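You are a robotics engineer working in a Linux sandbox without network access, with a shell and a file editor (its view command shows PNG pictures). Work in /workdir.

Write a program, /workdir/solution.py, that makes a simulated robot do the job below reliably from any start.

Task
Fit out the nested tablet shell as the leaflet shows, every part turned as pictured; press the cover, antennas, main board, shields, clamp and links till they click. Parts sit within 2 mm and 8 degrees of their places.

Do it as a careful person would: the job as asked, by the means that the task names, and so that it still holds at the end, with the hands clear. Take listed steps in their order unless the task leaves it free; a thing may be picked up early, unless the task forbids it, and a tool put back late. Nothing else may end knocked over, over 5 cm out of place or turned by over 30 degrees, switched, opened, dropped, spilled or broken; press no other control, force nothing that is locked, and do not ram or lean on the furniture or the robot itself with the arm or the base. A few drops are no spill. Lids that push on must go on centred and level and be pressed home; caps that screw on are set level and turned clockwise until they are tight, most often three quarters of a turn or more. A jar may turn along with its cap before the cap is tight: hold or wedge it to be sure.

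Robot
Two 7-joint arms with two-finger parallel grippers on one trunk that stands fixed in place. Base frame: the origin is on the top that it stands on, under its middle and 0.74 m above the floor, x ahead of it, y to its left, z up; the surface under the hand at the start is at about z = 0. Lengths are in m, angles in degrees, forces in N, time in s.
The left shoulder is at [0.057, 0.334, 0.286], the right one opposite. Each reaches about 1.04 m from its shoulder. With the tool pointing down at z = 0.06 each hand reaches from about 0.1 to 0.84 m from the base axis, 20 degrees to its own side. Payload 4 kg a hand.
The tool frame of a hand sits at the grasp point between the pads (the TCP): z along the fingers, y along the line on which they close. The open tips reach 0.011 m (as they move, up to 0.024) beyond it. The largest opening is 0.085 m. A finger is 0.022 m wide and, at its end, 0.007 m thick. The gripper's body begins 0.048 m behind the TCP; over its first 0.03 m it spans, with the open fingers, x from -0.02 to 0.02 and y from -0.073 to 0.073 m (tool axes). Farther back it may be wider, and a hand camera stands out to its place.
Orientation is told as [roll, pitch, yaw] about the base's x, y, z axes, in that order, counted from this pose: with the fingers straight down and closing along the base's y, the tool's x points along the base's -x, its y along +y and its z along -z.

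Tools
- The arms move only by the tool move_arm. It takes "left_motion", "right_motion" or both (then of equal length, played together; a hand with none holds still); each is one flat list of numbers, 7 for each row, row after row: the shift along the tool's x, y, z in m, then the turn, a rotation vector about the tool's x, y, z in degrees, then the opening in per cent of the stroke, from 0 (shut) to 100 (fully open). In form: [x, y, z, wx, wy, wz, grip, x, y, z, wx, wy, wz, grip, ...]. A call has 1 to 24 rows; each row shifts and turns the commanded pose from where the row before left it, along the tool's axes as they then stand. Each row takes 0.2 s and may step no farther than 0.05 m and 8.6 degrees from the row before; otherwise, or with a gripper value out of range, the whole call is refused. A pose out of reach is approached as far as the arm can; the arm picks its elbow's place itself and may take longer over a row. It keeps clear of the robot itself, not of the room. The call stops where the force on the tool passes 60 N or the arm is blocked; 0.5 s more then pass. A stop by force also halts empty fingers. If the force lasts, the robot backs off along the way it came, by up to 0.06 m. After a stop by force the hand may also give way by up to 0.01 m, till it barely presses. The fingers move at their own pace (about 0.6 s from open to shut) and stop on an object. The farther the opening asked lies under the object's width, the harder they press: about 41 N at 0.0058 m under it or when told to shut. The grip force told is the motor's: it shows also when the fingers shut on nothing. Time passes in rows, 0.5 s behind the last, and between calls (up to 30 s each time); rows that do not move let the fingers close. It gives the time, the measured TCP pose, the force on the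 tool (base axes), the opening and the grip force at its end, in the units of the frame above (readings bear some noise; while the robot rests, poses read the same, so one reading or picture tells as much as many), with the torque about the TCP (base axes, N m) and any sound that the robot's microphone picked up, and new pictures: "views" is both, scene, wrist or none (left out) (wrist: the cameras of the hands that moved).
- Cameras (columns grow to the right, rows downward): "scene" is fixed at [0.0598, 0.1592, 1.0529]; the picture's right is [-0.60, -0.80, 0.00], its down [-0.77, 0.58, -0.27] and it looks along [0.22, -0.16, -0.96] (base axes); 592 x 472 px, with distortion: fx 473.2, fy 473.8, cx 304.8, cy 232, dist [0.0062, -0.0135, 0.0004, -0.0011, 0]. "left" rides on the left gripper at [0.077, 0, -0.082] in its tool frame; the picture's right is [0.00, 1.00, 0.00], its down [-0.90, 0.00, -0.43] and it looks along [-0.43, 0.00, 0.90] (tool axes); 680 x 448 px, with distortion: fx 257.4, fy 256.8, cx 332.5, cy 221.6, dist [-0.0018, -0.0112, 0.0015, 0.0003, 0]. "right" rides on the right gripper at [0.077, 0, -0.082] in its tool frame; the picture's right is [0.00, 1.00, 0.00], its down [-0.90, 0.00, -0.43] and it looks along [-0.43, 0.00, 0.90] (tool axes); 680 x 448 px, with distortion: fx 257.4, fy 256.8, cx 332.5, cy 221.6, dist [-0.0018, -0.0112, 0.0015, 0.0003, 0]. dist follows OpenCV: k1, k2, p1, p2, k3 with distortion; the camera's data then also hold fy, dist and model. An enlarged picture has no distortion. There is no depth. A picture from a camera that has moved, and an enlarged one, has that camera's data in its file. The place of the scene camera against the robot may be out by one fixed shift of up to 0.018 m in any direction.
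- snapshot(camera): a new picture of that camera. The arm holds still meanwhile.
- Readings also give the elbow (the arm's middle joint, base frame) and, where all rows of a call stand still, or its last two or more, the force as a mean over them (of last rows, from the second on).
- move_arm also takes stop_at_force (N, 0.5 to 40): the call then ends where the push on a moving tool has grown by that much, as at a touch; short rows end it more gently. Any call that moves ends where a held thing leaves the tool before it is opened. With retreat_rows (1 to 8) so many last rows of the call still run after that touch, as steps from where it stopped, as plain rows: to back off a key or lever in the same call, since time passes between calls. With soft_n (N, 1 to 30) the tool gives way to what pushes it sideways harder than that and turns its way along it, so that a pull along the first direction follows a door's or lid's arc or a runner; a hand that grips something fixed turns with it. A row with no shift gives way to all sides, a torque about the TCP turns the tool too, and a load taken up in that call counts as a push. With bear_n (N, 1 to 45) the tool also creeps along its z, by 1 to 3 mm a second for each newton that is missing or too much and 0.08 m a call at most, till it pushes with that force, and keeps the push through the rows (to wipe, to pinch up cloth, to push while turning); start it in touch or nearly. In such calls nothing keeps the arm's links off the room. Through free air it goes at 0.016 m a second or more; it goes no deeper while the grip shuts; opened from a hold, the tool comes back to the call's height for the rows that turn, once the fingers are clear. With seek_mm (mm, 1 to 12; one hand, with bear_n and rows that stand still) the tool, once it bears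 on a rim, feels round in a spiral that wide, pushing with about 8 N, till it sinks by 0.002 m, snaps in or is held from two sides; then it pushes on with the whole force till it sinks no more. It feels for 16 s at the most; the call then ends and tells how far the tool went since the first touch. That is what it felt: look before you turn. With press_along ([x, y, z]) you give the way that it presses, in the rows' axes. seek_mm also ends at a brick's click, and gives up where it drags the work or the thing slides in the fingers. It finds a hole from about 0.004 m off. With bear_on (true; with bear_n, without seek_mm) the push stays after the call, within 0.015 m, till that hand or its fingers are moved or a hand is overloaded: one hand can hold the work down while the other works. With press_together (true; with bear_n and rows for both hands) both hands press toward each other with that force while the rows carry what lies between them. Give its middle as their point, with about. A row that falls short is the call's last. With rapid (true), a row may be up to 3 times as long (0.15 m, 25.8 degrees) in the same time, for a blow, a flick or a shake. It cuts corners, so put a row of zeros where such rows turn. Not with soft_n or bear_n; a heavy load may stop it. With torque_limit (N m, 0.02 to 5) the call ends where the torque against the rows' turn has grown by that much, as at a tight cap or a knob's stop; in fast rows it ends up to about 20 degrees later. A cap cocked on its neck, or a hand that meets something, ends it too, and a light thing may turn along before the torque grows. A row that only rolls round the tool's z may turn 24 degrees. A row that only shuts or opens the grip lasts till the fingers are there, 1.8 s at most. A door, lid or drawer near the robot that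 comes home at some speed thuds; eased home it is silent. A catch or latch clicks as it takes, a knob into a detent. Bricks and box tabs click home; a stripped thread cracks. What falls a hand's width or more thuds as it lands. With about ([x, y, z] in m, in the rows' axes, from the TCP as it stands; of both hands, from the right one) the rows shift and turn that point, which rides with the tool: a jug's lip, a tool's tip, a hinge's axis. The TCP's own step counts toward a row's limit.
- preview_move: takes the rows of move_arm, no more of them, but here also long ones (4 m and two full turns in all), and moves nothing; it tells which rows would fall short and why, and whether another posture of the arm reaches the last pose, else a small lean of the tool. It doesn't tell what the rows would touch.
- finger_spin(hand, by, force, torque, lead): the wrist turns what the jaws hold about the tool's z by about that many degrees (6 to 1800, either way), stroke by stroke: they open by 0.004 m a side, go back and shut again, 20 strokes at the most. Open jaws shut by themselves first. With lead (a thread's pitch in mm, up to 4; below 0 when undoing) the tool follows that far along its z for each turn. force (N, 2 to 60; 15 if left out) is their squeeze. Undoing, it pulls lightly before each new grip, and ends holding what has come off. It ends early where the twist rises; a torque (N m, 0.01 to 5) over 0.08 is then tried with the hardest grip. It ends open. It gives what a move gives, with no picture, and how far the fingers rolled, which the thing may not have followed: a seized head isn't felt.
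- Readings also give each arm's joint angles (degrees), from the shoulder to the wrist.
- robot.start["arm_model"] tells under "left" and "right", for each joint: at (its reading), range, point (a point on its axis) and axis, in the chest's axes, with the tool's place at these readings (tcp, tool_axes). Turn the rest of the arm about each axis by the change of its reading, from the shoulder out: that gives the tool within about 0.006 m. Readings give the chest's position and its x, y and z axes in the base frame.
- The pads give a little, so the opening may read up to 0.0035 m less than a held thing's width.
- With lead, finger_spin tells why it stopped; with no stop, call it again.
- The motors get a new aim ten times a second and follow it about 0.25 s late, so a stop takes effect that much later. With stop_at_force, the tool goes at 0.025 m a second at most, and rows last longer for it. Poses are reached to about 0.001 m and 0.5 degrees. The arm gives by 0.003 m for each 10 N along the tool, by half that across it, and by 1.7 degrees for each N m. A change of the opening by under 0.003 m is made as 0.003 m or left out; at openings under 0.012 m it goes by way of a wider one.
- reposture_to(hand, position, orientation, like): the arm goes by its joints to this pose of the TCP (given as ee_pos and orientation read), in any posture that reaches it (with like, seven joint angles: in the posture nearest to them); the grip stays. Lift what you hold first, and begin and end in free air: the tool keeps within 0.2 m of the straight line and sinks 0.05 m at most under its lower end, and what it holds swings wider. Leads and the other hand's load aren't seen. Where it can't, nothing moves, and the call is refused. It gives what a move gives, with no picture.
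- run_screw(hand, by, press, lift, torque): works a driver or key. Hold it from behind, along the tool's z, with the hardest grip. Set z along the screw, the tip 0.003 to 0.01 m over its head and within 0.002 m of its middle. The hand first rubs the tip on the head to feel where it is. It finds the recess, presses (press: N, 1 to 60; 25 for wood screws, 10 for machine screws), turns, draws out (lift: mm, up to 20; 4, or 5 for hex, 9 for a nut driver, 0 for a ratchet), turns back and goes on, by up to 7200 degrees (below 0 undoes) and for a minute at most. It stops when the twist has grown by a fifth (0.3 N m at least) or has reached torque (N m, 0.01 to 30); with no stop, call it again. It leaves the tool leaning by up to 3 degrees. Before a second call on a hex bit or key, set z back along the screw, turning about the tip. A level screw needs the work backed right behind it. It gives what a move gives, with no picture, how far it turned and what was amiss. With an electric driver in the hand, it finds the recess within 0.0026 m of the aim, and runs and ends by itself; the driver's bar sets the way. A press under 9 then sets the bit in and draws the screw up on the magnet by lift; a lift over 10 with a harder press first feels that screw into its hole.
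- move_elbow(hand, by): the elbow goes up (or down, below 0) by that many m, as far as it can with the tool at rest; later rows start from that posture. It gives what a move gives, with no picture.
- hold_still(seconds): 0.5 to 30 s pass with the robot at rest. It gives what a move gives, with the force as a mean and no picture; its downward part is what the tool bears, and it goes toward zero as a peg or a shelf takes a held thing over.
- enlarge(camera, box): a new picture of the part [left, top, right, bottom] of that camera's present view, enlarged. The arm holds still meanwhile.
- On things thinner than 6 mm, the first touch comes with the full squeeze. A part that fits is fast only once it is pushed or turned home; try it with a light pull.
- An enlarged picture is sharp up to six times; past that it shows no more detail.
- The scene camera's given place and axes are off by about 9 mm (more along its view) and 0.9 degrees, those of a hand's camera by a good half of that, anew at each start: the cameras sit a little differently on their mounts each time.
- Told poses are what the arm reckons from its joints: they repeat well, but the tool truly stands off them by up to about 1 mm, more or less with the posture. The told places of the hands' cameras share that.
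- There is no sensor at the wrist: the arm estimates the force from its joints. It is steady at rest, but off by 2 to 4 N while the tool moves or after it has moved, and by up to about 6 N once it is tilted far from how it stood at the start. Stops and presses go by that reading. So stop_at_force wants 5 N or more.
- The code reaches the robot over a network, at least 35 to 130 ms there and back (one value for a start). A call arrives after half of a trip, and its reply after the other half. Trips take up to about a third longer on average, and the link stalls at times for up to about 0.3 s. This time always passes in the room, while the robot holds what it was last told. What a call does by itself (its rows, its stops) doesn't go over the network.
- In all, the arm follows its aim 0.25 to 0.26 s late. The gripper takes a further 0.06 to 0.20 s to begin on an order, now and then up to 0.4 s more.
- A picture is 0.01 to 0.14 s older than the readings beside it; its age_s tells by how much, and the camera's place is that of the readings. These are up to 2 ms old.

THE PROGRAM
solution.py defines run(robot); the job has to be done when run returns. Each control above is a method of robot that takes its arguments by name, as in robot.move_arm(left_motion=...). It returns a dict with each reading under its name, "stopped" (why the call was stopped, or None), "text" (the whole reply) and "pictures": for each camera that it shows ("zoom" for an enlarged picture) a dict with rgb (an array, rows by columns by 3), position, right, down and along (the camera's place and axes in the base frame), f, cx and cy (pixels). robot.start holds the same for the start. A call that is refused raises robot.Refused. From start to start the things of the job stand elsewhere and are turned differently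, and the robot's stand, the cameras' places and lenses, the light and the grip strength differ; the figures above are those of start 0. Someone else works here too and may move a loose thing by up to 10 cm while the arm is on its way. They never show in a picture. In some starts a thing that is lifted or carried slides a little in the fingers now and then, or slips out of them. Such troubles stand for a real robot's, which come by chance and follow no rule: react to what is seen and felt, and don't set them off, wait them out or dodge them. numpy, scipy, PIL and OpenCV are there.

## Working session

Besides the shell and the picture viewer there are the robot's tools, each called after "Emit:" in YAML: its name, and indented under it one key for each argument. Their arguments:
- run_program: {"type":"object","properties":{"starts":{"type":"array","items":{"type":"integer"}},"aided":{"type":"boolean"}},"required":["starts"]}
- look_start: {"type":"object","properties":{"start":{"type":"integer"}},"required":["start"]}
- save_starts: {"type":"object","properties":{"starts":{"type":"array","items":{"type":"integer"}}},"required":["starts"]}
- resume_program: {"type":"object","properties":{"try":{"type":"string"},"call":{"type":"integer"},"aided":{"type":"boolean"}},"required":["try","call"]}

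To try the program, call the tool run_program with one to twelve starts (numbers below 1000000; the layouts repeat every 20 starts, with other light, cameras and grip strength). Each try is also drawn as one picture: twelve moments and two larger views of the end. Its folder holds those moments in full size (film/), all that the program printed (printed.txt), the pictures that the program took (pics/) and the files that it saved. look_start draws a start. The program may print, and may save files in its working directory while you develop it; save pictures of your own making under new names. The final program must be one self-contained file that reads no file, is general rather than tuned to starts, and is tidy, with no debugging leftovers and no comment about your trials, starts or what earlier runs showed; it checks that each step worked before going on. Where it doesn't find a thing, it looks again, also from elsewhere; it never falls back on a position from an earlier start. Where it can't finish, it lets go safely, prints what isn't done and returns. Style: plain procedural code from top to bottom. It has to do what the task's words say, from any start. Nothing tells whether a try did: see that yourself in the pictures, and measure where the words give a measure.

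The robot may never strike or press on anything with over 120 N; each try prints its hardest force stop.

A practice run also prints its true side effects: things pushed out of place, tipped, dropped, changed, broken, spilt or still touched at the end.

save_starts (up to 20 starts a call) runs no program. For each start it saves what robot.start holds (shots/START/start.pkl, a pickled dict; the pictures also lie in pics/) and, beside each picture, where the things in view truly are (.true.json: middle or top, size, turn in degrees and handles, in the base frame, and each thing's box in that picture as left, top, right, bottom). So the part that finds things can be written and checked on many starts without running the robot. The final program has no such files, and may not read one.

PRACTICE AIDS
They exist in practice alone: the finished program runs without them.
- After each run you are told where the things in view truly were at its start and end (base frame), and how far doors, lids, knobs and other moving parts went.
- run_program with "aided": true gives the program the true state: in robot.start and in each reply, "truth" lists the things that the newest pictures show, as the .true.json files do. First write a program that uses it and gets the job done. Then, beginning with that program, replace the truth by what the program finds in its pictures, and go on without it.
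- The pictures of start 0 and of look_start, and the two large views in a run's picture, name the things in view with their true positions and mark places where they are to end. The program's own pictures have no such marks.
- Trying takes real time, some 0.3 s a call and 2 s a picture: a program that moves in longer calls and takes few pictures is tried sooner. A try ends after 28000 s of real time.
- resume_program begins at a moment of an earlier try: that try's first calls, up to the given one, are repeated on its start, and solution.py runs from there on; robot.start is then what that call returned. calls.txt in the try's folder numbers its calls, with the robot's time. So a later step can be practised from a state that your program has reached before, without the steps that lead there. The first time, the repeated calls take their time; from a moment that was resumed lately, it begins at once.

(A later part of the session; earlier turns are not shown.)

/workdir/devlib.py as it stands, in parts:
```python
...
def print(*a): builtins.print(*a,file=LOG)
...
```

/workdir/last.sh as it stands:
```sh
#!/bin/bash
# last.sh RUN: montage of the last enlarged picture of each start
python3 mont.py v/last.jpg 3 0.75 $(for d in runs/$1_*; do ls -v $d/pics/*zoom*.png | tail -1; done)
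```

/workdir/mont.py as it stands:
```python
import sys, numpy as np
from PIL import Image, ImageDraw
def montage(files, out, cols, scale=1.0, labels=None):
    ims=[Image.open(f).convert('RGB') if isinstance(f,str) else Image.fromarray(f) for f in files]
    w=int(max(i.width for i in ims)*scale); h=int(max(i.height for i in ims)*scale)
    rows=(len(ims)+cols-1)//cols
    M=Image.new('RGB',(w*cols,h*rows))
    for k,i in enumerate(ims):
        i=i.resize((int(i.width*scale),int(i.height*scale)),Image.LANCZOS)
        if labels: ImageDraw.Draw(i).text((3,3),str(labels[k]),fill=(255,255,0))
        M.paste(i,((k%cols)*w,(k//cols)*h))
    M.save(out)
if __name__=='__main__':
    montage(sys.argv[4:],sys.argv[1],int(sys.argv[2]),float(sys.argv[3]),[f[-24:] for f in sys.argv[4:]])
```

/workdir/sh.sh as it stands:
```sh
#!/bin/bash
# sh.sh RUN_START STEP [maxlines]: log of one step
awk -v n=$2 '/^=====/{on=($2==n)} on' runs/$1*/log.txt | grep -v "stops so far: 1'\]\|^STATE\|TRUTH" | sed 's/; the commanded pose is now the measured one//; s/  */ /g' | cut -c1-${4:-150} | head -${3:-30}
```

View /workdir/v/a.jpg

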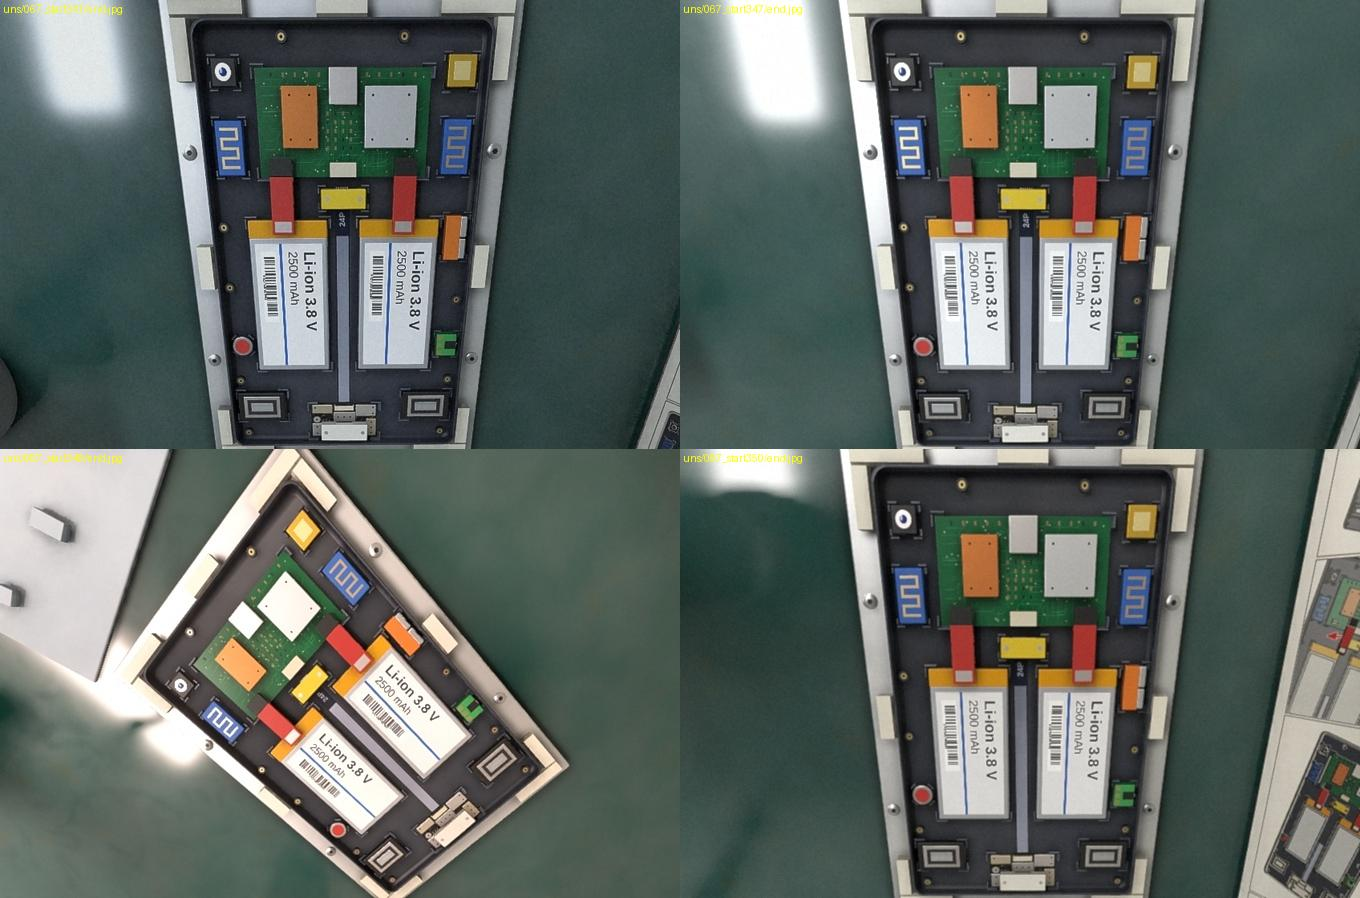

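```bash
cd /workdir && ./sh.sh 067_start350 2 400 | grep -v "push\|nudged\|open\|shell\|elbow\|CANNOT"; ./sh.sh 067_start350 3 400 | grep -v "push\|nudged\|open\|elbow\|CANNOT" | awk '/over#/{printf "%s(%s,%s) ",$1,$4,$5; next}{print}'; grep -A14 "RECHECK 3" runs/067_start350/log.txt | cut -c1-170
```

```text
===== 2 speaker
 exam#8 l sup 1.00/1 [ 264.6 -155.2] z 13.0 yaw -151 tilt 0.0 moved 1.0 | true [ 0.5 -0.1 0. ] tilt 0 yaw -61.0
 carry left grip 270 0 [0. 0. 1.8] drop 1.2 d 391
 conf#9 sup 0.99 [0.26 0.2 ]
 turned by -9
DEV DROP at 0.17; trying again
 over#8 left at 210 -90 z 114
 over#9 left at 140 -160 z 133
 over#10 left at 280 -160 z 133
 over#11 left at 280 -20 z 133
 over#12 left at 140 -20 z 133
 exam#10 l sup 1.00/1 [ 317.5 -126.6] z 13.0 yaw 118 tilt 0.0 moved 0.4 | true [-0.5 0.6 0. ] tilt 0 yaw 28.0
 carry left grip 270 0 [0. 0. 1.8] drop 1.2 d 450
 conf#11 sup 0.94 [ 0.49 -0.16]
 hold 12 0.25 sup0 0.83 sup 0.85 gap 20.0
 exam#13 l sup 0.99/1 [89.8 52.2] z 13.5 yaw -0 tilt 0.0 moved 0.8 | true [ 0.2 -0.2 -0.5] tilt 0 yaw 90.0
 INSEAT [-0.06 -0.44 -0.24] -0.2 tilt 0.1
 hover left lean 0
 HOME
===== 3 speaker
 exam#14 l sup 0.68/131 NONE [ 250.6 -136.7] z 11.8 yaw 127 tilt 25.0 moved 23.2 | true [-3.8 7. 5.5] tilt 90 yaw -138.0
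the speaker is not there; looking elsewhere
over#13(265,-155) over#14(195,-225) over#15(335,-225) over#16(335,-85) over#17(195,-85)  exam#15 l sup 0.70/131 NONE [296.1 -72.8] z -11.0 yaw -155 tilt 28.4 moved 12.7 | true [-70.4 53.3 28.4] tilt 90 yaw -138.0
the speaker is not there; looking elsewhere
 exam#16 l sup 0.69/143 NONE [ 243.1 -143.4] z 1.1 yaw -138 tilt 1.1 moved 8.1 | true [ 1.8 0.3 15.9] tilt 90 yaw -138.0
the speaker is not there; looking elsewhere
over#18(-400,-110) over#19(-400,80) over#20(-200,-110) over#21(-200,80) over#22(0,-110) over#23(0,80) over#24(200,-110) over#25(200,80) over#26(400,-110) over#27(400,80)  exam#17 l sup 0.86/173 NONE [209.5 171.6] z 36.6 yaw 84 tilt 39.0 moved 14.4 | true [-119.9 120.6 -22.9] tilt 0 yaw 90.0
the speaker is not there; looking elsewhere
 exam#18 l sup 0.96/187 NONE [429.3 10.9] z 16.8 yaw -154 tilt 23.8 moved 21.2 | true [-154.2 186.6 0.5] tilt 90 yaw -138.0
the speaker is not there; looking elsewhere
over#28(-340,-170) over#29(-340,20) over#30(-140,-170) over#31(-140,20) over#32(60,-170) over#33(60,20) over#34(260,-170) over#35(260,20) over#36(460,-170) over#37(460,20) over#38(-460,-50) over#39(-460,140) over#40(-260,-50) over#41(-260,140) over#42(-60,-50) over#43(-60,140) over#44(140,-50) over#45(140,140) over#46(340,-50) over#47(340,140)  GAVE UP the speaker could not be fitted
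  RECHECK 3
   exam#97 r sup 0.82/200 NONE [ 90.6 -87.8] z 7.4 yaw 90 tilt 43.6 moved 34.8 | true [ -49.3 -114.3   -3.6] tilt 170 yaw 148.0
the speaker is not there; looking elsewhere
   over#57 right at 90 -53 z 114
   over#58 right at 20 -123 z 133
   over#59 right at 160 -123 z 133
   over#60 right at 160 17 z 133
   over#61 right at 20 17 z 133
   exam#98 r sup 0.96/35 DOWN [ 204.4 -136. ] z 0.0 yaw -123 tilt 0.0 moved 1.0 | true [ 0.6 -0.3  3. ] tilt 170 yaw 148.0
   ## 1653 preview_move t=0 ["(row 12: the arm would meet the robot's body; short by 0.042 m and 6.0"]
   CANNOT left J [-31.7, 15.4, -16.8, 57.0, 4.7, 108.0, 17.1] -> ([277. 200.  37.] yaw 220 lean 66 d 341 az -90) .. ([296. 217.  43.] yaw 220 lean -24 d 338 az -6)
   ## 1654 preview_move t=0 ["(row 11: the arm would meet the robot's body; short by 0.004 m and 0.0"]
   CANNOT left J [-31.7, 15.4, -16.8, 57.0, 4.7, 108.0, 17.1] -> ([274. 204.  37.] yaw 205 lean 66 d 284 az -99) .. ([298. 215.  43.] yaw 205 lean -24 d 361 az -11)
   exam#99 l sup 0.83/9  [ 204.  -136.6] z 0.0 yaw -124 tilt 0.0 moved 0.8 | true [0.3 0.2 3. ] tilt 170 yaw 148.0
  carry left grip 180 0 [-14.    0.    1.2] drop 0.0 d 327
```

```bash
cd /workdir && cat src/*.py > solution.py && cp -r src a_bak_src_068 && sed -n 1,58p solution.py && python3 - <<'E'
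import ast,re
s=open('solution.py').read(); t=ast.parse(s)
names=[]
for n in t.body:
    if isinstance(n,ast.FunctionDef): names.append(n.name)
    elif isinstance(n,ast.Assign): names+=[x.id for tg in n.targets for x in ast.walk(tg) if isinstance(x,ast.Name)]
    elif isinstance(n,(ast.Import,ast.ImportFrom)): names+=[a.asname or a.name for a in n.names]
print('unused:',[n for n in names if len(re.findall(r'\b%s\b'%n,s))<2])
print('suspicious:',re.findall(r'.*(?:truth|open\(|pickle|start \d|trial|earlier run|debug|TODO).*',s))
print(len(s.splitlines()),max(map(len,s.splitlines())))
E
md5sum solution.py; rm -f runs/06[347]_*/rec*.pkl
```

```text
"""Fits out the nested tablet shell in the order of the leaflet.

Each hand camera is first fitted to the brass inserts of the shell, and both mats are looked over for the parts.
Each part is then measured in two close pictures, carried to its seat, looked at there and pressed home.
A part that is lost on the way is looked for, turned upright if it has tumbled, and taken anew.
Lengths are in mm, angles in degrees and forces in N.
"""
from collections import Counter, namedtuple
from functools import lru_cache
from itertools import product
from types import SimpleNamespace

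import cv2
import numpy as np
from scipy.ndimage import gaussian_filter1d, maximum_filter1d
from scipy.optimize import least_squares
from scipy.spatial.transform import Rotation

# A frame maps its own points to the base: origin + axes @ point.
Frame = namedtuple("Frame", "origin axes")
# A pose of a hand: its TCP, its turn about the vertical, its lean about the closing line and the slope of that line.
Pose = namedtuple("Pose", "position yaw lean roll", defaults=[0.0, 0.0])

UP = np.array([0.0, 0.0, 1.0])
ORIGIN = Frame(np.zeros(3), np.eye(3))
FINGERS_DOWN = np.diag([-1.0, 1.0, -1.0])
STROKE = 85.0
CLEAR_HEIGHT = 65.0
UPPER_ARM, FOREARM, WRIST_BEHIND = 420.8, 314.3, 309.5
WRIST_REACH = (252.0, 715.0)
LEAST_SHOULDER_BEND, LEAST_WRIST_BEND = np.radians([12, 5])
WRIST_DEAD_ZONE = 25.0
# How far the fingertips reach beyond the TCP at these openings.
TIP_GAPS = [0.0, 12.0, 21.0, 30.0, 45.0, 50.5, 69.0, 85.0]
TIP_REACH = [23.9, 24.0, 23.8, 23.3, 21.6, 20.6, 16.3, 10.8]
# The outermost points of a hand in its tool frame: fingertips, knuckles, camera and wrist.
HAND_OUTLINE = np.array([(x, y * side, z) for side in (-1, 1) for x, y, z in (
    (11, 40, 20), (-11, 40, 20), (20, 73, -48), (-20, 73, -48), (98, 20, -68), (50, 50, -140), (-50, 50, -140))])
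CAMERA_SEAT = np.array([77.0, 0.0, -82.0])
# Ways to look at a point: so many degrees further ahead, so many aside, and with the hand leaning so.
OTHER_SIGHTS = [(0, 0, 0), (-12, 0, 0), (13, 0, 0), (26, 0, 0), (0, 12, 0), (0, -12, 0), (0, 24, 0), (0, -24, 0),
                (16, 0, -15), (26, 0, -25), (18, 24, -15), (18, -24, -15), (36, 0, -35), (30, 24, -30), (30, -24, -30)]


class Trouble(Exception):
    """A step did not work out."""


class Missing(Trouble):
    """A part is not where it was thought to be."""


class OutOfSight(Missing):
    """A hand cannot bring its camera over a place."""


# ---------------------------------------------------------------- geometry

unused: ['run']
suspicious: []
1922 132
2196c7b922d459958534182120af3725  solution.py
```

Emit:
run_program:
  starts: [412,413,414,415,416,417,418,419,421,423,428,431]

```text
start 412: the program ran to its end; ended at 1405 s after 1278 calls; force stops 0; side effects: none; picture: runs/068_start412/film.png
truly, at the start (base frame, m): kitted charging board middle [0.374, -0.376, 0.015], turned 98.0 degrees; vibration motor middle [0.169, -0.276, 0.016], turned -82.0 degrees; headphone jack middle [0.178, -0.339, 0.016], turned -170.0 degrees; volume key block middle [0.235, -0.41, 0.016], turned 4.0 degrees; rear camera middle [0.223, 0.243, 0.016], turned -89.0 degrees; front camera middle [0.231, 0.327, 0.016], turned -103.0 degrees; battery cell middle [0.282, -0.255, 0.015], turned -80.0 degrees; speaker box middle [0.211, -0.239, 0.016], turned -79.0 degrees; battery cell middle [0.298, -0.378, 0.015], turned -84.0 degrees; speaker box middle [0.221, -0.298, 0.016], turned 10.0 degrees; port cover middle [0.226, -0.356, 0.015], turned -85.0 degrees; ribbon clamp middle [0.283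, 0.36, 0.016], turned -99.0 degrees; main board middle [0.359, 0.22, 0.015], turned -93.0 degrees; large shield middle [0.396, 0.293, 0.012], turned -5.0 degrees; small shield middle [0.402, 0.361, 0.012], turned -98.0 degrees; antenna middle [0.272, 0.225, 0.016], turned -92.0 degrees
truly, at the end (base frame, m): kitted charging board middle [0.32, -0.123, 0.015], turned 89.0 degrees; vibration motor middle [0.258, -0.068, 0.016], turned 72.0 degrees; headphone jack middle [0.383, -0.068, 0.016], turned -90.0 degrees; volume key block middle [0.383, -0.004, 0.016], turned -90.0 degrees; rear camera middle [0.379, 0.076, 0.017], turned -90.0 degrees; front camera middle [0.261, 0.076, 0.017], turned -90.0 degrees; battery cell middle [0.351, -0.039, 0.016], turned -90.0 degrees; speaker box middle [0.373, -0.11, 0.016], turned -90.0 degrees; battery cell middle [0.289, -0.039, 0.016], turned -90.0 degrees; speaker box middle [0.267, -0.11, 0.016], turned 90.0 degrees; port cover middle [0.32, -0.128, 0.018], turned -90.0 degrees; ribbon clamp middle [0.32, 0.017, 0.017], turned -90.0 degrees; main board middle [0.32, 0.053, 0.017], turned -90.0 degrees; large shield middle [0.344, 0.056, 0.019], turned -90.0 degrees; small shield middle [0.298, 0.056, 0.019], turned -90.0 degrees; antenna middle [0.379, 0.042, 0.016], turned -90.0 degrees
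All parts are fitted.

start 413: the program ran to its end; ended at 1282 s after 1221 calls; force stops 0; side effects: none; picture: runs/068_start413/film.png
truly, at the start (base frame, m): kitted charging board middle [0.426, -0.327, 0.015], turned 94.0 degrees; vibration motor middle [0.229, -0.213, 0.016], turned -86.0 degrees; headphone jack middle [0.233, -0.277, 0.016], turned -174.0 degrees; volume key block middle [0.286, -0.351, 0.016], turned 0.0 degrees; rear camera middle [0.248, 0.275, 0.016], turned -83.0 degrees; front camera middle [0.246, 0.359, 0.016], turned -97.0 degrees; battery cell middle [0.342, -0.201, 0.015], turned -84.0 degrees; speaker box middle [0.272, -0.18, 0.016], turned -83.0 degrees; battery cell middle [0.35, -0.324, 0.015], turned -88.0 degrees; speaker box middle [0.279, -0.24, 0.016], turned 6.0 degrees; port cover middle [0.279, -0.298, 0.015], turned -89.0 degrees; ribbon clamp middle [0.294, 0.398, 0.016], turned -93.0 degrees; main board middle [0.385, 0.267, 0.015], turned -87.0 degrees; large shield middle [0.413, 0.344, 0.012], turned 1.0 degrees; small shield middle [0.412, 0.412, 0.012], turned -92.0 degrees; antenna middle [0.298, 0.262, 0.016], turned -86.0 degrees
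truly, at the end (base frame, m): kitted charging board middle [0.32, -0.072, 0.015], turned 90.0 degrees; vibration motor middle [0.259, -0.018, 0.016], turned -74.0 degrees; headphone jack middle [0.383, -0.018, 0.016], turned -90.0 degrees; volume key block middle [0.383, 0.046, 0.016], turned -90.0 degrees; rear camera middle [0.38, 0.126, 0.017], turned -90.0 degrees; front camera middle [0.262, 0.126, 0.017], turned -90.0 degrees; battery cell middle [0.351, 0.011, 0.016], turned -90.0 degrees; speaker box middle [0.374, -0.06, 0.016], turned -90.0 degrees; battery cell middle [0.29, 0.012, 0.016], turned -90.0 degrees; speaker box middle [0.267, -0.06, 0.016], turned 90.0 degrees; port cover middle [0.32, -0.078, 0.018], turned -90.0 degrees; ribbon clamp middle [0.32, 0.067, 0.017], turned -90.0 degrees; main board middle [0.32, 0.103, 0.017], turned -90.0 degrees; large shield middle [0.344, 0.106, 0.019], turned 90.0 degrees; small shield middle [0.298, 0.106, 0.019], turned -90.0 degrees; antenna middle [0.379, 0.092, 0.016], turned -90.0 degrees
All parts are fitted.

start 414: the program ran to its end; ended at 1538 s after 1456 calls; force stops 0; side effects: none; picture: runs/068_start414/film.png
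truly, at the start (base frame, m): kitted charging board middle [0.458, -0.349, 0.015], turned 93.0 degrees; vibration motor middle [0.264, -0.23, 0.016], turned -87.0 degrees; headphone jack middle [0.267, -0.294, 0.016], turned -175.0 degrees; volume key block middle [0.317, -0.369, 0.016], turned -1.0 degrees; rear camera middle [0.195, 0.228, 0.016], turned -70.0 degrees; front camera middle [0.174, 0.31, 0.016], turned -84.0 degrees; battery cell middle [0.378, -0.22, 0.015], turned -85.0 degrees; speaker box middle [0.309, -0.198, 0.016], turned -84.0 degrees; battery cell middle [0.382, -0.344, 0.015], turned -89.0 degrees; speaker box middle [0.314, -0.258, 0.016], turned 5.0 degrees; port cover middle [0.313, -0.316, 0.015], turned -90.0 degrees; ribbon clamp middle [0.212, 0.358, 0.016], turned -80.0 degrees; main board middle [0.33, 0.252, 0.015], turned -74.0 degrees; large shield middle [0.341, 0.333, 0.012], turned 14.0 degrees; small shield middle [0.324, 0.399, 0.012], turned -79.0 degrees; antenna middle [0.247, 0.227, 0.016], turned -73.0 degrees
truly, at the end (base frame, m): kitted charging board middle [0.32, -0.072, 0.015], turned 91.0 degrees; vibration motor middle [0.257, -0.018, 0.016], turned -87.0 degrees; headphone jack middle [0.383, -0.018, 0.016], turned -90.0 degrees; volume key block middle [0.383, 0.046, 0.016], turned -90.0 degrees; rear camera middle [0.378, 0.126, 0.017], turned -90.0 degrees; front camera middle [0.26, 0.126, 0.017], turned -90.0 degrees; battery cell middle [0.351, 0.011, 0.016], turned -90.0 degrees; speaker box middle [0.373, -0.06, 0.016], turned -90.0 degrees; battery cell middle [0.289, 0.011, 0.016], turned -90.0 degrees; speaker box middle [0.267, -0.06, 0.016], turned 90.0 degrees; port cover middle [0.32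, -0.078, 0.018], turned -90.0 degrees; ribbon clamp middle [0.32, 0.067, 0.017], turned -90.0 degrees; main board middle [0.32, 0.103, 0.017], turned -90.0 degrees; large shield middle [0.344, 0.106, 0.019], turned 90.0 degrees; small shield middle [0.298, 0.106, 0.019], turned -90.0 degrees; antenna middle [0.379, 0.092, 0.016], turned -90.0 degrees
the left hand did not get through (stopped in row 4 (left hand): the held thing left the tool; the commanded pose is now the measured one); trying again
the right hand did not get through (stopped in row 8 (right hand): the held thing left the tool; the commanded pose is now the measured one); trying again
All parts are fitted.

start 415: the program ran to its end; ended at 1568 s after 1425 calls; force stops 0; side effects: none; picture: runs/068_start415/film.png
truly, at the start (base frame, m): kitted charging board middle [0.401, -0.379, 0.015], turned 78.0 degrees; vibration motor middle [0.243, -0.216, 0.016], turned -102.0 degrees; headphone jack middle [0.229, -0.278, 0.016], turned 170.0 degrees; volume key block middle [0.259, -0.364, 0.016], turned -16.0 degrees; rear camera middle [0.273, 0.252, 0.016], turned -60.0 degrees; front camera middle [0.239, 0.329, 0.016], turned -74.0 degrees; battery cell middle [0.355, -0.235, 0.015], turned -100.0 degrees; speaker box middle [0.294, -0.196, 0.016], turned -99.0 degrees; battery cell middle [0.328, -0.356, 0.015], turned -104.0 degrees; speaker box middle [0.284, -0.255, 0.016], turned -10.0 degrees; port cover middle [0.268, -0.311, 0.015], turned -105.0 degrees; ribbon clamp middle [0.267, 0.383, 0.016], turned -70.0 degrees; main board middle [0.402, 0.299, 0.015], turned -64.0 degrees; large shield middle [0.398, 0.381, 0.012], turned 24.0 degrees; small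 shield middle [0.371, 0.443, 0.012], turned -69.0 degrees; antenna middle [0.324, 0.26, 0.016], turned -63.0 degrees
truly, at the end (base frame, m): kitted charging board middle [0.321, -0.073, 0.015], turned 90.0 degrees; vibration motor middle [0.258, -0.018, 0.016], turned -105.0 degrees; headphone jack middle [0.383, -0.018, 0.016], turned -89.0 degrees; volume key block middle [0.384, 0.045, 0.016], turned -90.0 degrees; rear camera middle [0.38, 0.125, 0.017], turned -90.0 degrees; front camera middle [0.261, 0.126, 0.017], turned -90.0 degrees; battery cell middle [0.352, 0.01, 0.016], turned -90.0 degrees; speaker box middle [0.374, -0.06, 0.016], turned -89.0 degrees; battery cell middle [0.289, 0.011, 0.016], turned -90.0 degrees; speaker box middle [0.267, -0.06, 0.016], turned -90.0 degrees; port cover middle [0.32, -0.078, 0.018], turned -90.0 degrees; ribbon clamp middle [0.32, 0.067, 0.017], turned -90.0 degrees; main board middle [0.32, 0.103, 0.017], turned -90.0 degrees; large shield middle [0.344, 0.106, 0.019], turned 90.0 degrees; small shield middle [0.298, 0.106, 0.019], turned -90.0 degrees; antenna middle [0.379, 0.092, 0.016], turned -90.0 degrees
the left hand did not get through (stopped in row 1 (left hand): the held thing left the tool; the commanded pose is now the measured one); trying again
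the left hand did not get through (stopped in row 12 (left hand): the held thing left the tool; the commanded pose is now the measured one); trying again
the left hand did not get through (stopped in row 6 (left hand): the held thing left the tool; the commanded pose is now the measured one); trying again
All parts are fitted.

start 416: the program ran to its end; ended at 1329 s after 1188 calls; force stops 0; side effects: none; picture: runs/068_start416/film.png
truly, at the start (base frame, m): kitted charging board middle [0.447, -0.34, 0.015], turned 102.0 degrees; vibration motor middle [0.236, -0.255, 0.016], turned -78.0 degrees; headphone jack middle [0.249, -0.318, 0.016], turned -166.0 degrees; volume key block middle [0.311, -0.384, 0.016], turned 8.0 degrees; rear camera middle [0.176, 0.316, 0.016], turned -98.0 degrees; front camera middle [0.196, 0.397, 0.016], turned -112.0 degrees; battery cell middle [0.346, -0.227, 0.015], turned -76.0 degrees; speaker box middle [0.274, -0.216, 0.016], turned -75.0 degrees; battery cell middle [0.371, -0.348, 0.015], turned -80.0 degrees; speaker box middle [0.289, -0.274, 0.016], turned 14.0 degrees; port cover middle [0.298, -0.332, 0.015], turned -81.0 degrees; ribbon clamp middle [0.252, 0.423, 0.016], turned -108.0 degrees; main board middle [0.307, 0.273, 0.015], turned -102.0 degrees; large shield middle [0.354, 0.34, 0.012], turned -14.0 degrees; small shield middle [0.371, 0.406, 0.012], turned -107.0 degrees; antenna middle [0.221, 0.29, 0.016], turned -101.0 degrees
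truly, at the end (base frame, m): kitted charging board middle [0.32, -0.072, 0.015], turned 90.0 degrees; vibration motor middle [0.258, -0.018, 0.016], turned -99.0 degrees; headphone jack middle [0.383, -0.018, 0.016], turned -91.0 degrees; volume key block middle [0.383, 0.046, 0.016], turned -90.0 degrees; rear camera middle [0.379, 0.126, 0.017], turned -89.0 degrees; front camera middle [0.261, 0.126, 0.017], turned -91.0 degrees; battery cell middle [0.351, 0.011, 0.016], turned -90.0 degrees; speaker box middle [0.373, -0.06, 0.016], turned -90.0 degrees; battery cell middle [0.289, 0.011, 0.016], turned -90.0 degrees; speaker box middle [0.267, -0.06, 0.016], turned 90.0 degrees; port cover middle [0.32, -0.078, 0.018], turned -90.0 degrees; ribbon clamp middle [0.32, 0.067, 0.017], turned -90.0 degrees; main board middle [0.32, 0.103, 0.017], turned -90.0 degrees; large shield middle [0.344, 0.106, 0.019], turned -90.0 degrees; small shield middle [0.298, 0.106, 0.019], turned -91.0 degrees; antenna middle [0.379, 0.092, 0.016], turned -90.0 degrees
All parts are fitted.

start 417: the program ran to its end; ended at 1268 s after 1205 calls; force stops 0; side effects: none; picture: runs/068_start417/film.png
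truly, at the start (base frame, m): kitted charging board middle [0.367, -0.314, 0.015], turned 68.0 degrees; vibration motor middle [0.242, -0.124, 0.016], turned -112.0 degrees; headphone jack middle [0.216, -0.183, 0.016], turned 160.0 degrees; volume key block middle [0.23, -0.273, 0.016], turned -26.0 degrees; rear camera middle [0.257, 0.375, 0.016], turned -85.0 degrees; front camera middle [0.259, 0.459, 0.016], turned -99.0 degrees; battery cell middle [0.349, -0.164, 0.015], turned -110.0 degrees; speaker box middle [0.296, -0.114, 0.016], turned -109.0 degrees; battery cell middle [0.3, -0.278, 0.015], turned -114.0 degrees; speaker box middle [0.275, -0.17, 0.016], turned -20.0 degrees; port cover middle [0.249, -0.223, 0.015], turned -115.0 degrees; ribbon clamp middle [0.308, 0.496, 0.016], turned -95.0 degrees; main board middle [0.394, 0.362, 0.015], turned -89.0 degrees; large shield middle [0.425, 0.437, 0.012], turned -1.0 degrees; small shield middle [0.427, 0.505, 0.012], turned -94.0 degrees; antenna middle [0.307, 0.36, 0.016], turned -88.0 degrees
truly, at the end (base frame, m): kitted charging board middle [0.32, 0.028, 0.015], turned 91.0 degrees; vibration motor middle [0.257, 0.082, 0.016], turned -111.0 degrees; headphone jack middle [0.383, 0.082, 0.016], turned -90.0 degrees; volume key block middle [0.382, 0.146, 0.016], turned -90.0 degrees; rear camera middle [0.378, 0.226, 0.017], turned -89.0 degrees; front camera middle [0.26, 0.226, 0.017], turned -90.0 degrees; battery cell middle [0.35, 0.111, 0.016], turned -90.0 degrees; speaker box middle [0.373, 0.04, 0.016], turned -90.0 degrees; battery cell middle [0.289, 0.111, 0.016], turned -90.0 degrees; speaker box middle [0.267, 0.04, 0.016], turned -90.0 degrees; port cover middle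 [0.32, 0.022, 0.018], turned -90.0 degrees; ribbon clamp middle [0.32, 0.167, 0.017], turned -90.0 degrees; main board middle [0.32, 0.203, 0.017], turned -90.0 degrees; large shield middle [0.344, 0.206, 0.019], turned 90.0 degrees; small shield middle [0.298, 0.206, 0.019], turned -89.0 degrees; antenna middle [0.379, 0.192, 0.016], turned -90.0 degrees
All parts are fitted.

start 418: the program ran to its end; ended at 1250 s after 1201 calls; force stops 0; side effects: none; picture: runs/068_start418/film.png
truly, at the start (base frame, m): kitted charging board middle [0.416, -0.347, 0.015], turned 87.0 degrees; vibration motor middle [0.235, -0.209, 0.016], turned -93.0 degrees; headphone jack middle [0.231, -0.273, 0.016], turned 179.0 degrees; volume key block middle [0.274, -0.353, 0.016], turned -7.0 degrees; rear camera middle [0.225, 0.311, 0.016], turned -85.0 degrees; front camera middle [0.227, 0.395, 0.016], turned -99.0 degrees; battery cell middle [0.349, -0.211, 0.015], turned -91.0 degrees; speaker box middle [0.282, -0.181, 0.016], turned -90.0 degrees; battery cell middle [0.341, -0.335, 0.015], turned -95.0 degrees; speaker box middle [0.281, -0.241, 0.016], turned -1.0 degrees; port cover middle [0.274, -0.299, 0.015], turned -96.0 degrees; ribbon clamp middle [0.276, 0.432, 0.016], turned -95.0 degrees; main board middle [0.361, 0.297, 0.015], turned -89.0 degrees; large shield middle [0.393, 0.373, 0.012], turned -1.0 degrees; small shield middle [0.395, 0.441, 0.012], turned -94.0 degrees; antenna middle [0.274, 0.296, 0.016], turned -88.0 degrees
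truly, at the end (base frame, m): kitted charging board middle [0.321, -0.072, 0.015], turned 91.0 degrees; vibration motor middle [0.259, -0.018, 0.016], turned -94.0 degrees; headphone jack middle [0.384, -0.018, 0.016], turned -90.0 degrees; volume key block middle [0.383, 0.046, 0.016], turned -89.0 degrees; rear camera middle [0.379, 0.126, 0.017], turned -90.0 degrees; front camera middle [0.262, 0.126, 0.017], turned -90.0 degrees; battery cell middle [0.351, 0.011, 0.016], turned -90.0 degrees; speaker box middle [0.373, -0.06, 0.016], turned -90.0 degrees; battery cell middle [0.29, 0.011, 0.016], turned -90.0 degrees; speaker box middle [0.267, -0.06, 0.016], turned -90.0 degrees; port cover middle [0.32, -0.078, 0.018], turned -90.0 degrees; ribbon clamp middle [0.32, 0.067, 0.017], turned -90.0 degrees; main board middle [0.32, 0.103, 0.017], turned -90.0 degrees; large shield middle [0.344, 0.106, 0.019], turned -90.0 degrees; small shield middle [0.298, 0.106, 0.019], turned -90.0 degrees; antenna middle [0.379, 0.092, 0.016], turned -90.0 degrees
All parts are fitted.

start 419: the program ran to its end; ended at 1457 s after 1281 calls; force stops 1, the hardest at 60 N; side effects: none; picture: runs/068_start419/film.png
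truly, at the start (base frame, m): kitted charging board middle [0.378, -0.379, 0.015], turned 100.0 degrees; volume key block middle [0.241, -0.417, 0.016], turned 6.0 degrees; rear camera middle [0.185, 0.284, 0.016], turned -73.0 degrees; front camera middle [0.169, 0.366, 0.016], turned -87.0 degrees; battery cell middle [0.283, -0.261, 0.015], turned -78.0 degrees; speaker box middle [0.211, -0.248, 0.016], turned -77.0 degrees; battery cell middle [0.302, -0.384, 0.015], turned -82.0 degrees; speaker box middle [0.223, -0.306, 0.016], turned 12.0 degrees; port cover middle [0.23, -0.364, 0.015], turned -83.0 degrees; ribbon clamp middle [0.208, 0.413, 0.016], turned -83.0 degrees; main board middle [0.321, 0.3, 0.015], turned -77.0 degrees; large shield middle [0.336, 0.38, 0.012], turned 11.0 degrees; small shield middle [0.323, 0.447, 0.012], turned -82.0 degrees; antenna middle [0.236, 0.279, 0.016], turned -76.0 degrees; battery link middle [0.273, 0.373, 0.014], turned -75.0 degrees; antenna middle [0.223, 0.34, 0.016], turned 9.0 degrees
truly, at the end (base frame, m): kitted charging board middle [0.32, -0.072, 0.015], turned 91.0 degrees; vibration motor middle [0.259, -0.018, 0.016], turned 74.0 degrees; headphone jack middle [0.383, -0.018, 0.016], turned -91.0 degrees; volume key block middle [0.383, 0.046, 0.016], turned -90.0 degrees; rear camera middle [0.379, 0.126, 0.017], turned 179.0 degrees; front camera middle [0.261, 0.126, 0.017], turned -90.0 degrees; battery cell middle [0.351, 0.011, 0.016], turned -90.0 degrees; speaker box middle [0.373, -0.06, 0.016], turned -90.0 degrees; battery cell middle [0.29, 0.011, 0.016], turned -90.0 degrees; speaker box middle [0.267, -0.06, 0.016], turned 90.0 degrees; port cover middle [0.32, -0.078, 0.018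], turned -90.0 degrees; ribbon clamp middle [0.32, 0.067, 0.017], turned 90.0 degrees; main board middle [0.32, 0.103, 0.017], turned -90.0 degrees; large shield middle [0.344, 0.106, 0.019], turned 90.0 degrees; small shield middle [0.298, 0.106, 0.019], turned -90.0 degrees; antenna middle [0.379, 0.092, 0.016], turned -90.0 degrees
All parts are fitted.

start 421: the program ran to its end; ended at 1296 s after 1240 calls; force stops 0; side effects: none; picture: runs/068_start421/film.png
truly, at the start (base frame, m): kitted charging board middle [0.366, -0.322, 0.015], turned 72.0 degrees; vibration motor middle [0.226, -0.143, 0.016], turned -108.0 degrees; headphone jack middle [0.206, -0.203, 0.016], turned 164.0 degrees; volume key block middle [0.227, -0.292, 0.016], turned -22.0 degrees; rear camera middle [0.193, 0.344, 0.016], turned -77.0 degrees; front camera middle [0.182, 0.427, 0.016], turned -91.0 degrees; battery cell middle [0.336, -0.174, 0.015], turned -106.0 degrees; speaker box middle [0.279, -0.128, 0.016], turned -105.0 degrees; battery cell middle [0.296, -0.291, 0.015], turned -110.0 degrees; speaker box middle [0.263, -0.186, 0.016], turned -16.0 degrees; port cover middle [0.241, -0.24, 0.015], turned -111.0 degrees; ribbon clamp middle [0.225, 0.471, 0.016], turned -87.0 degrees; main board middle [0.33, 0.351, 0.015], turned -81.0 degrees; large shield middle [0.35, 0.43, 0.012], turned 7.0 degrees; small shield middle [0.342, 0.497, 0.012], turned -86.0 degrees; antenna middle [0.244, 0.336, 0.016], turned -80.0 degrees
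truly, at the end (base frame, m): kitted charging board middle [0.27, -0.022, 0.015], turned 90.0 degrees; vibration motor middle [0.208, 0.032, 0.016], turned -113.0 degrees; headphone jack middle [0.333, 0.032, 0.016], turned -90.0 degrees; volume key block middle [0.333, 0.096, 0.016], turned -90.0 degrees; rear camera middle [0.329, 0.176, 0.017], turned -90.0 degrees; front camera middle [0.211, 0.176, 0.017], turned -90.0 degrees; battery cell middle [0.301, 0.061, 0.016], turned -90.0 degrees; speaker box middle [0.323, -0.01, 0.016], turned -90.0 degrees; battery cell middle [0.239, 0.061, 0.016], turned -90.0 degrees; speaker box middle [0.217, -0.01, 0.016], turned -90.0 degrees; port cover middle [0.27, -0.028, 0.018], turned -90.0 degrees; ribbon clamp middle [0.27, 0.117, 0.017], turned 90.0 degrees; main board middle [0.27, 0.153, 0.017], turned -90.0 degrees; large shield middle [0.294, 0.156, 0.019], turned 90.0 degrees; small shield middle [0.248, 0.156, 0.019], turned -90.0 degrees; antenna middle [0.329, 0.142, 0.016], turned -90.0 degrees
All parts are fitted.

start 423: the program ran to its end; ended at 1576 s after 1438 calls; force stops 0; side effects: none; picture: runs/068_start423/film.png
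truly, at the start (base frame, m): kitted charging board middle [0.343, -0.611, 0.015], turned 84.0 degrees; vibration motor middle [0.169, -0.465, 0.016], turned -96.0 degrees; headphone jack middle [0.162, -0.529, 0.016], turned 176.0 degrees; volume key block middle [0.201, -0.611, 0.016], turned -10.0 degrees; rear camera middle [0.103, 0.074, 0.016], turned -102.0 degrees; front camera middle [0.129, 0.154, 0.016], turned -116.0 degrees; battery cell middle [0.283, -0.472, 0.015], turned -94.0 degrees; speaker box middle [0.217, -0.44, 0.016], turned -93.0 degrees; battery cell middle [0.268, -0.595, 0.015], turned -98.0 degrees; speaker box middle [0.214, -0.5, 0.016], turned -4.0 degrees; port cover middle [0.204, -0.557, 0.015], turned -99.0 degrees; ribbon clamp middle [0.186, 0.175, 0.016], turned -112.0 degrees; main board middle [0.23, 0.022, 0.015], turned -106.0 degrees; large shield middle [0.282, 0.085, 0.012], turned -18.0 degrees; small shield middle [0.303, 0.15, 0.012], turned -111.0 degrees; antenna middle [0.146, 0.046, 0.016], turned -105.0 degrees
truly, at the end (base frame, m): kitted charging board middle [0.27, -0.322, 0.015], turned 90.0 degrees; vibration motor middle [0.208, -0.268, 0.016], turned -100.0 degrees; headphone jack middle [0.333, -0.268, 0.016], turned -90.0 degrees; volume key block middle [0.334, -0.204, 0.016], turned -90.0 degrees; rear camera middle [0.329, -0.124, 0.017], turned -90.0 degrees; front camera middle [0.212, -0.124, 0.017], turned -90.0 degrees; battery cell middle [0.301, -0.239, 0.016], turned -90.0 degrees; speaker box middle [0.324, -0.31, 0.016], turned -90.0 degrees; battery cell middle [0.239, -0.239, 0.016], turned -90.0 degrees; speaker box middle [0.217, -0.31, 0.016], turned 89.0 degrees; port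 cover middle [0.271, -0.328, 0.018], turned -89.0 degrees; ribbon clamp middle [0.27, -0.183, 0.017], turned -90.0 degrees; main board middle [0.27, -0.147, 0.017], turned -90.0 degrees; large shield middle [0.294, -0.144, 0.019], turned -90.0 degrees; small shield middle [0.248, -0.144, 0.019], turned -90.0 degrees; antenna middle [0.329, -0.158, 0.016], turned -90.0 degrees
the right hand did not get through (stopped in row 4 (right hand): the held thing left the tool; the commanded pose is now the measured one); trying again
All parts are fitted.

start 428: the program ran to its end; ended at 1420 s after 1331 calls; force stops 0; side effects: none; picture: runs/068_start428/film.png
truly, at the start (base frame, m): vibration motor middle [0.08, -0.568, 0.016], turned -59.0 degrees; headphone jack middle [0.113, -0.623, 0.016], turned -147.0 degrees; volume key block middle [0.193, -0.665, 0.016], turned 27.0 degrees; rear camera middle [0.176, -0.015, 0.016], turned -69.0 degrees; front camera middle [0.155, 0.066, 0.016], turned -83.0 degrees; battery cell middle [0.175, -0.505, 0.015], turned -57.0 degrees; speaker box middle [0.104, -0.518, 0.016], turned -56.0 degrees; battery cell middle [0.238, -0.612, 0.015], turned -61.0 degrees; speaker box middle [0.137, -0.569, 0.016], turned 33.0 degrees; port cover middle [0.163, -0.62, 0.015], turned -62.0 degrees; ribbon clamp middle [0.192, 0.115, 0.016], turned -79.0 degrees; main board middle [0.311, 0.01, 0.015], turned -73.0 degrees; large shield middle [0.321, 0.091, 0.012], turned 15.0 degrees; small shield middle [0.304, 0.157, 0.012], turned -78.0 degrees; antenna middle [0.228, -0.016, 0.016], turned -72.0 degrees; battery link middle [0.259, 0.079, 0.014], turned -71.0 degrees
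truly, at the end (base frame, m): kitted charging board middle [0.27, -0.322, 0.015], turned 91.0 degrees; vibration motor middle [0.208, -0.268, 0.016], turned -60.0 degrees; headphone jack middle [0.333, -0.268, 0.016], turned -90.0 degrees; volume key block middle [0.333, -0.204, 0.016], turned -90.0 degrees; rear camera middle [0.329, -0.124, 0.017], turned -90.0 degrees; front camera middle [0.211, -0.124, 0.017], turned -90.0 degrees; battery cell middle [0.301, -0.239, 0.016], turned -90.0 degrees; speaker box middle [0.323, -0.31, 0.016], turned -90.0 degrees; battery cell middle [0.239, -0.239, 0.016], turned -90.0 degrees; speaker box middle [0.217, -0.31, 0.016], turned 90.0 degrees; port cover middle [0.27, -0.328, 0.018], turned -90.0 degrees; ribbon clamp middle [0.27, -0.183, 0.017], turned -90.0 degrees; main board middle [0.27, -0.147, 0.017], turned -90.0 degrees; large shield middle [0.294, -0.144, 0.019], turned 90.0 degrees; small shield middle [0.248, -0.144, 0.019], turned -90.0 degrees; antenna middle [0.329, -0.158, 0.016], turned -90.0 degrees
All parts are fitted.

start 431: the program ran to its end; ended at 1359 s after 1220 calls; force stops 0; side effects: none; picture: runs/068_start431/film.png
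truly, at the start (base frame, m): kitted charging board middle [0.422, -0.361, 0.015], turned 95.0 degrees; vibration motor middle [0.223, -0.25, 0.016], turned -85.0 degrees; volume key block middle [0.282, -0.387, 0.016], turned 1.0 degrees; rear camera middle [0.241, 0.225, 0.016], turned -57.0 degrees; front camera middle [0.202, 0.299, 0.016], turned -71.0 degrees; battery cell middle [0.337, -0.236, 0.015], turned -83.0 degrees; speaker box middle [0.267, -0.216, 0.016], turned -82.0 degrees; battery cell middle [0.346, -0.359, 0.015], turned -87.0 degrees; speaker box middle [0.274, -0.275, 0.016], turned 7.0 degrees; port cover middle [0.275, -0.334, 0.015], turned -88.0 degrees; ribbon clamp middle [0.228, 0.355, 0.016], turned -67.0 degrees; main board middle [0.367, 0.279, 0.015], turned -61.0 degrees; large shield middle [0.359, 0.36, 0.012], turned 27.0 degrees; small shield middle [0.328, 0.42, 0.012], turned -66.0 degrees; antenna middle [0.292, 0.235, 0.016], turned -60.0 degrees; battery link middle [0.301, 0.335, 0.014], turned -59.0 degrees
truly, at the end (base frame, m): kitted charging board middle [0.27, -0.122, 0.015], turned 91.0 degrees; vibration motor middle [0.208, -0.067, 0.016], turned -85.0 degrees; headphone jack middle [0.333, -0.068, 0.016], turned -90.0 degrees; volume key block middle [0.333, -0.004, 0.016], turned -90.0 degrees; rear camera middle [0.329, 0.076, 0.017], turned -89.0 degrees; front camera middle [0.211, 0.076, 0.017], turned 178.0 degrees; battery cell middle [0.301, -0.039, 0.016], turned -90.0 degrees; speaker box middle [0.323, -0.109, 0.016], turned -90.0 degrees; battery cell middle [0.239, -0.039, 0.016], turned -90.0 degrees; speaker box middle [0.217, -0.109, 0.016], turned 90.0 degrees; port cover middle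 [0.27, -0.128, 0.018], turned -90.0 degrees; ribbon clamp middle [0.27, 0.018, 0.017], turned -90.0 degrees; main board middle [0.27, 0.054, 0.017], turned -90.0 degrees; large shield middle [0.294, 0.057, 0.019], turned 90.0 degrees; small shield middle [0.248, 0.056, 0.019], turned -90.0 degrees; antenna middle [0.329, 0.043, 0.016], turned -90.0 degrees
All parts are fitted.
```

```bash
cd /workdir && md5sum solution.py runs/068_start412/solution.py && cat src/*.py | md5sum && ./last.sh 068 && ls -d runs/068_*
```

```text
2196c7b922d459958534182120af3725  solution.py
2196c7b922d459958534182120af3725  runs/068_start412/solution.py
2196c7b922d459958534182120af3725  -
runs/068_start412
runs/068_start413
runs/068_start414
runs/068_start415
runs/068_start416
runs/068_start417
runs/068_start418
runs/068_start419
runs/068_start421
runs/068_start423
runs/068_start428
runs/068_start431
```

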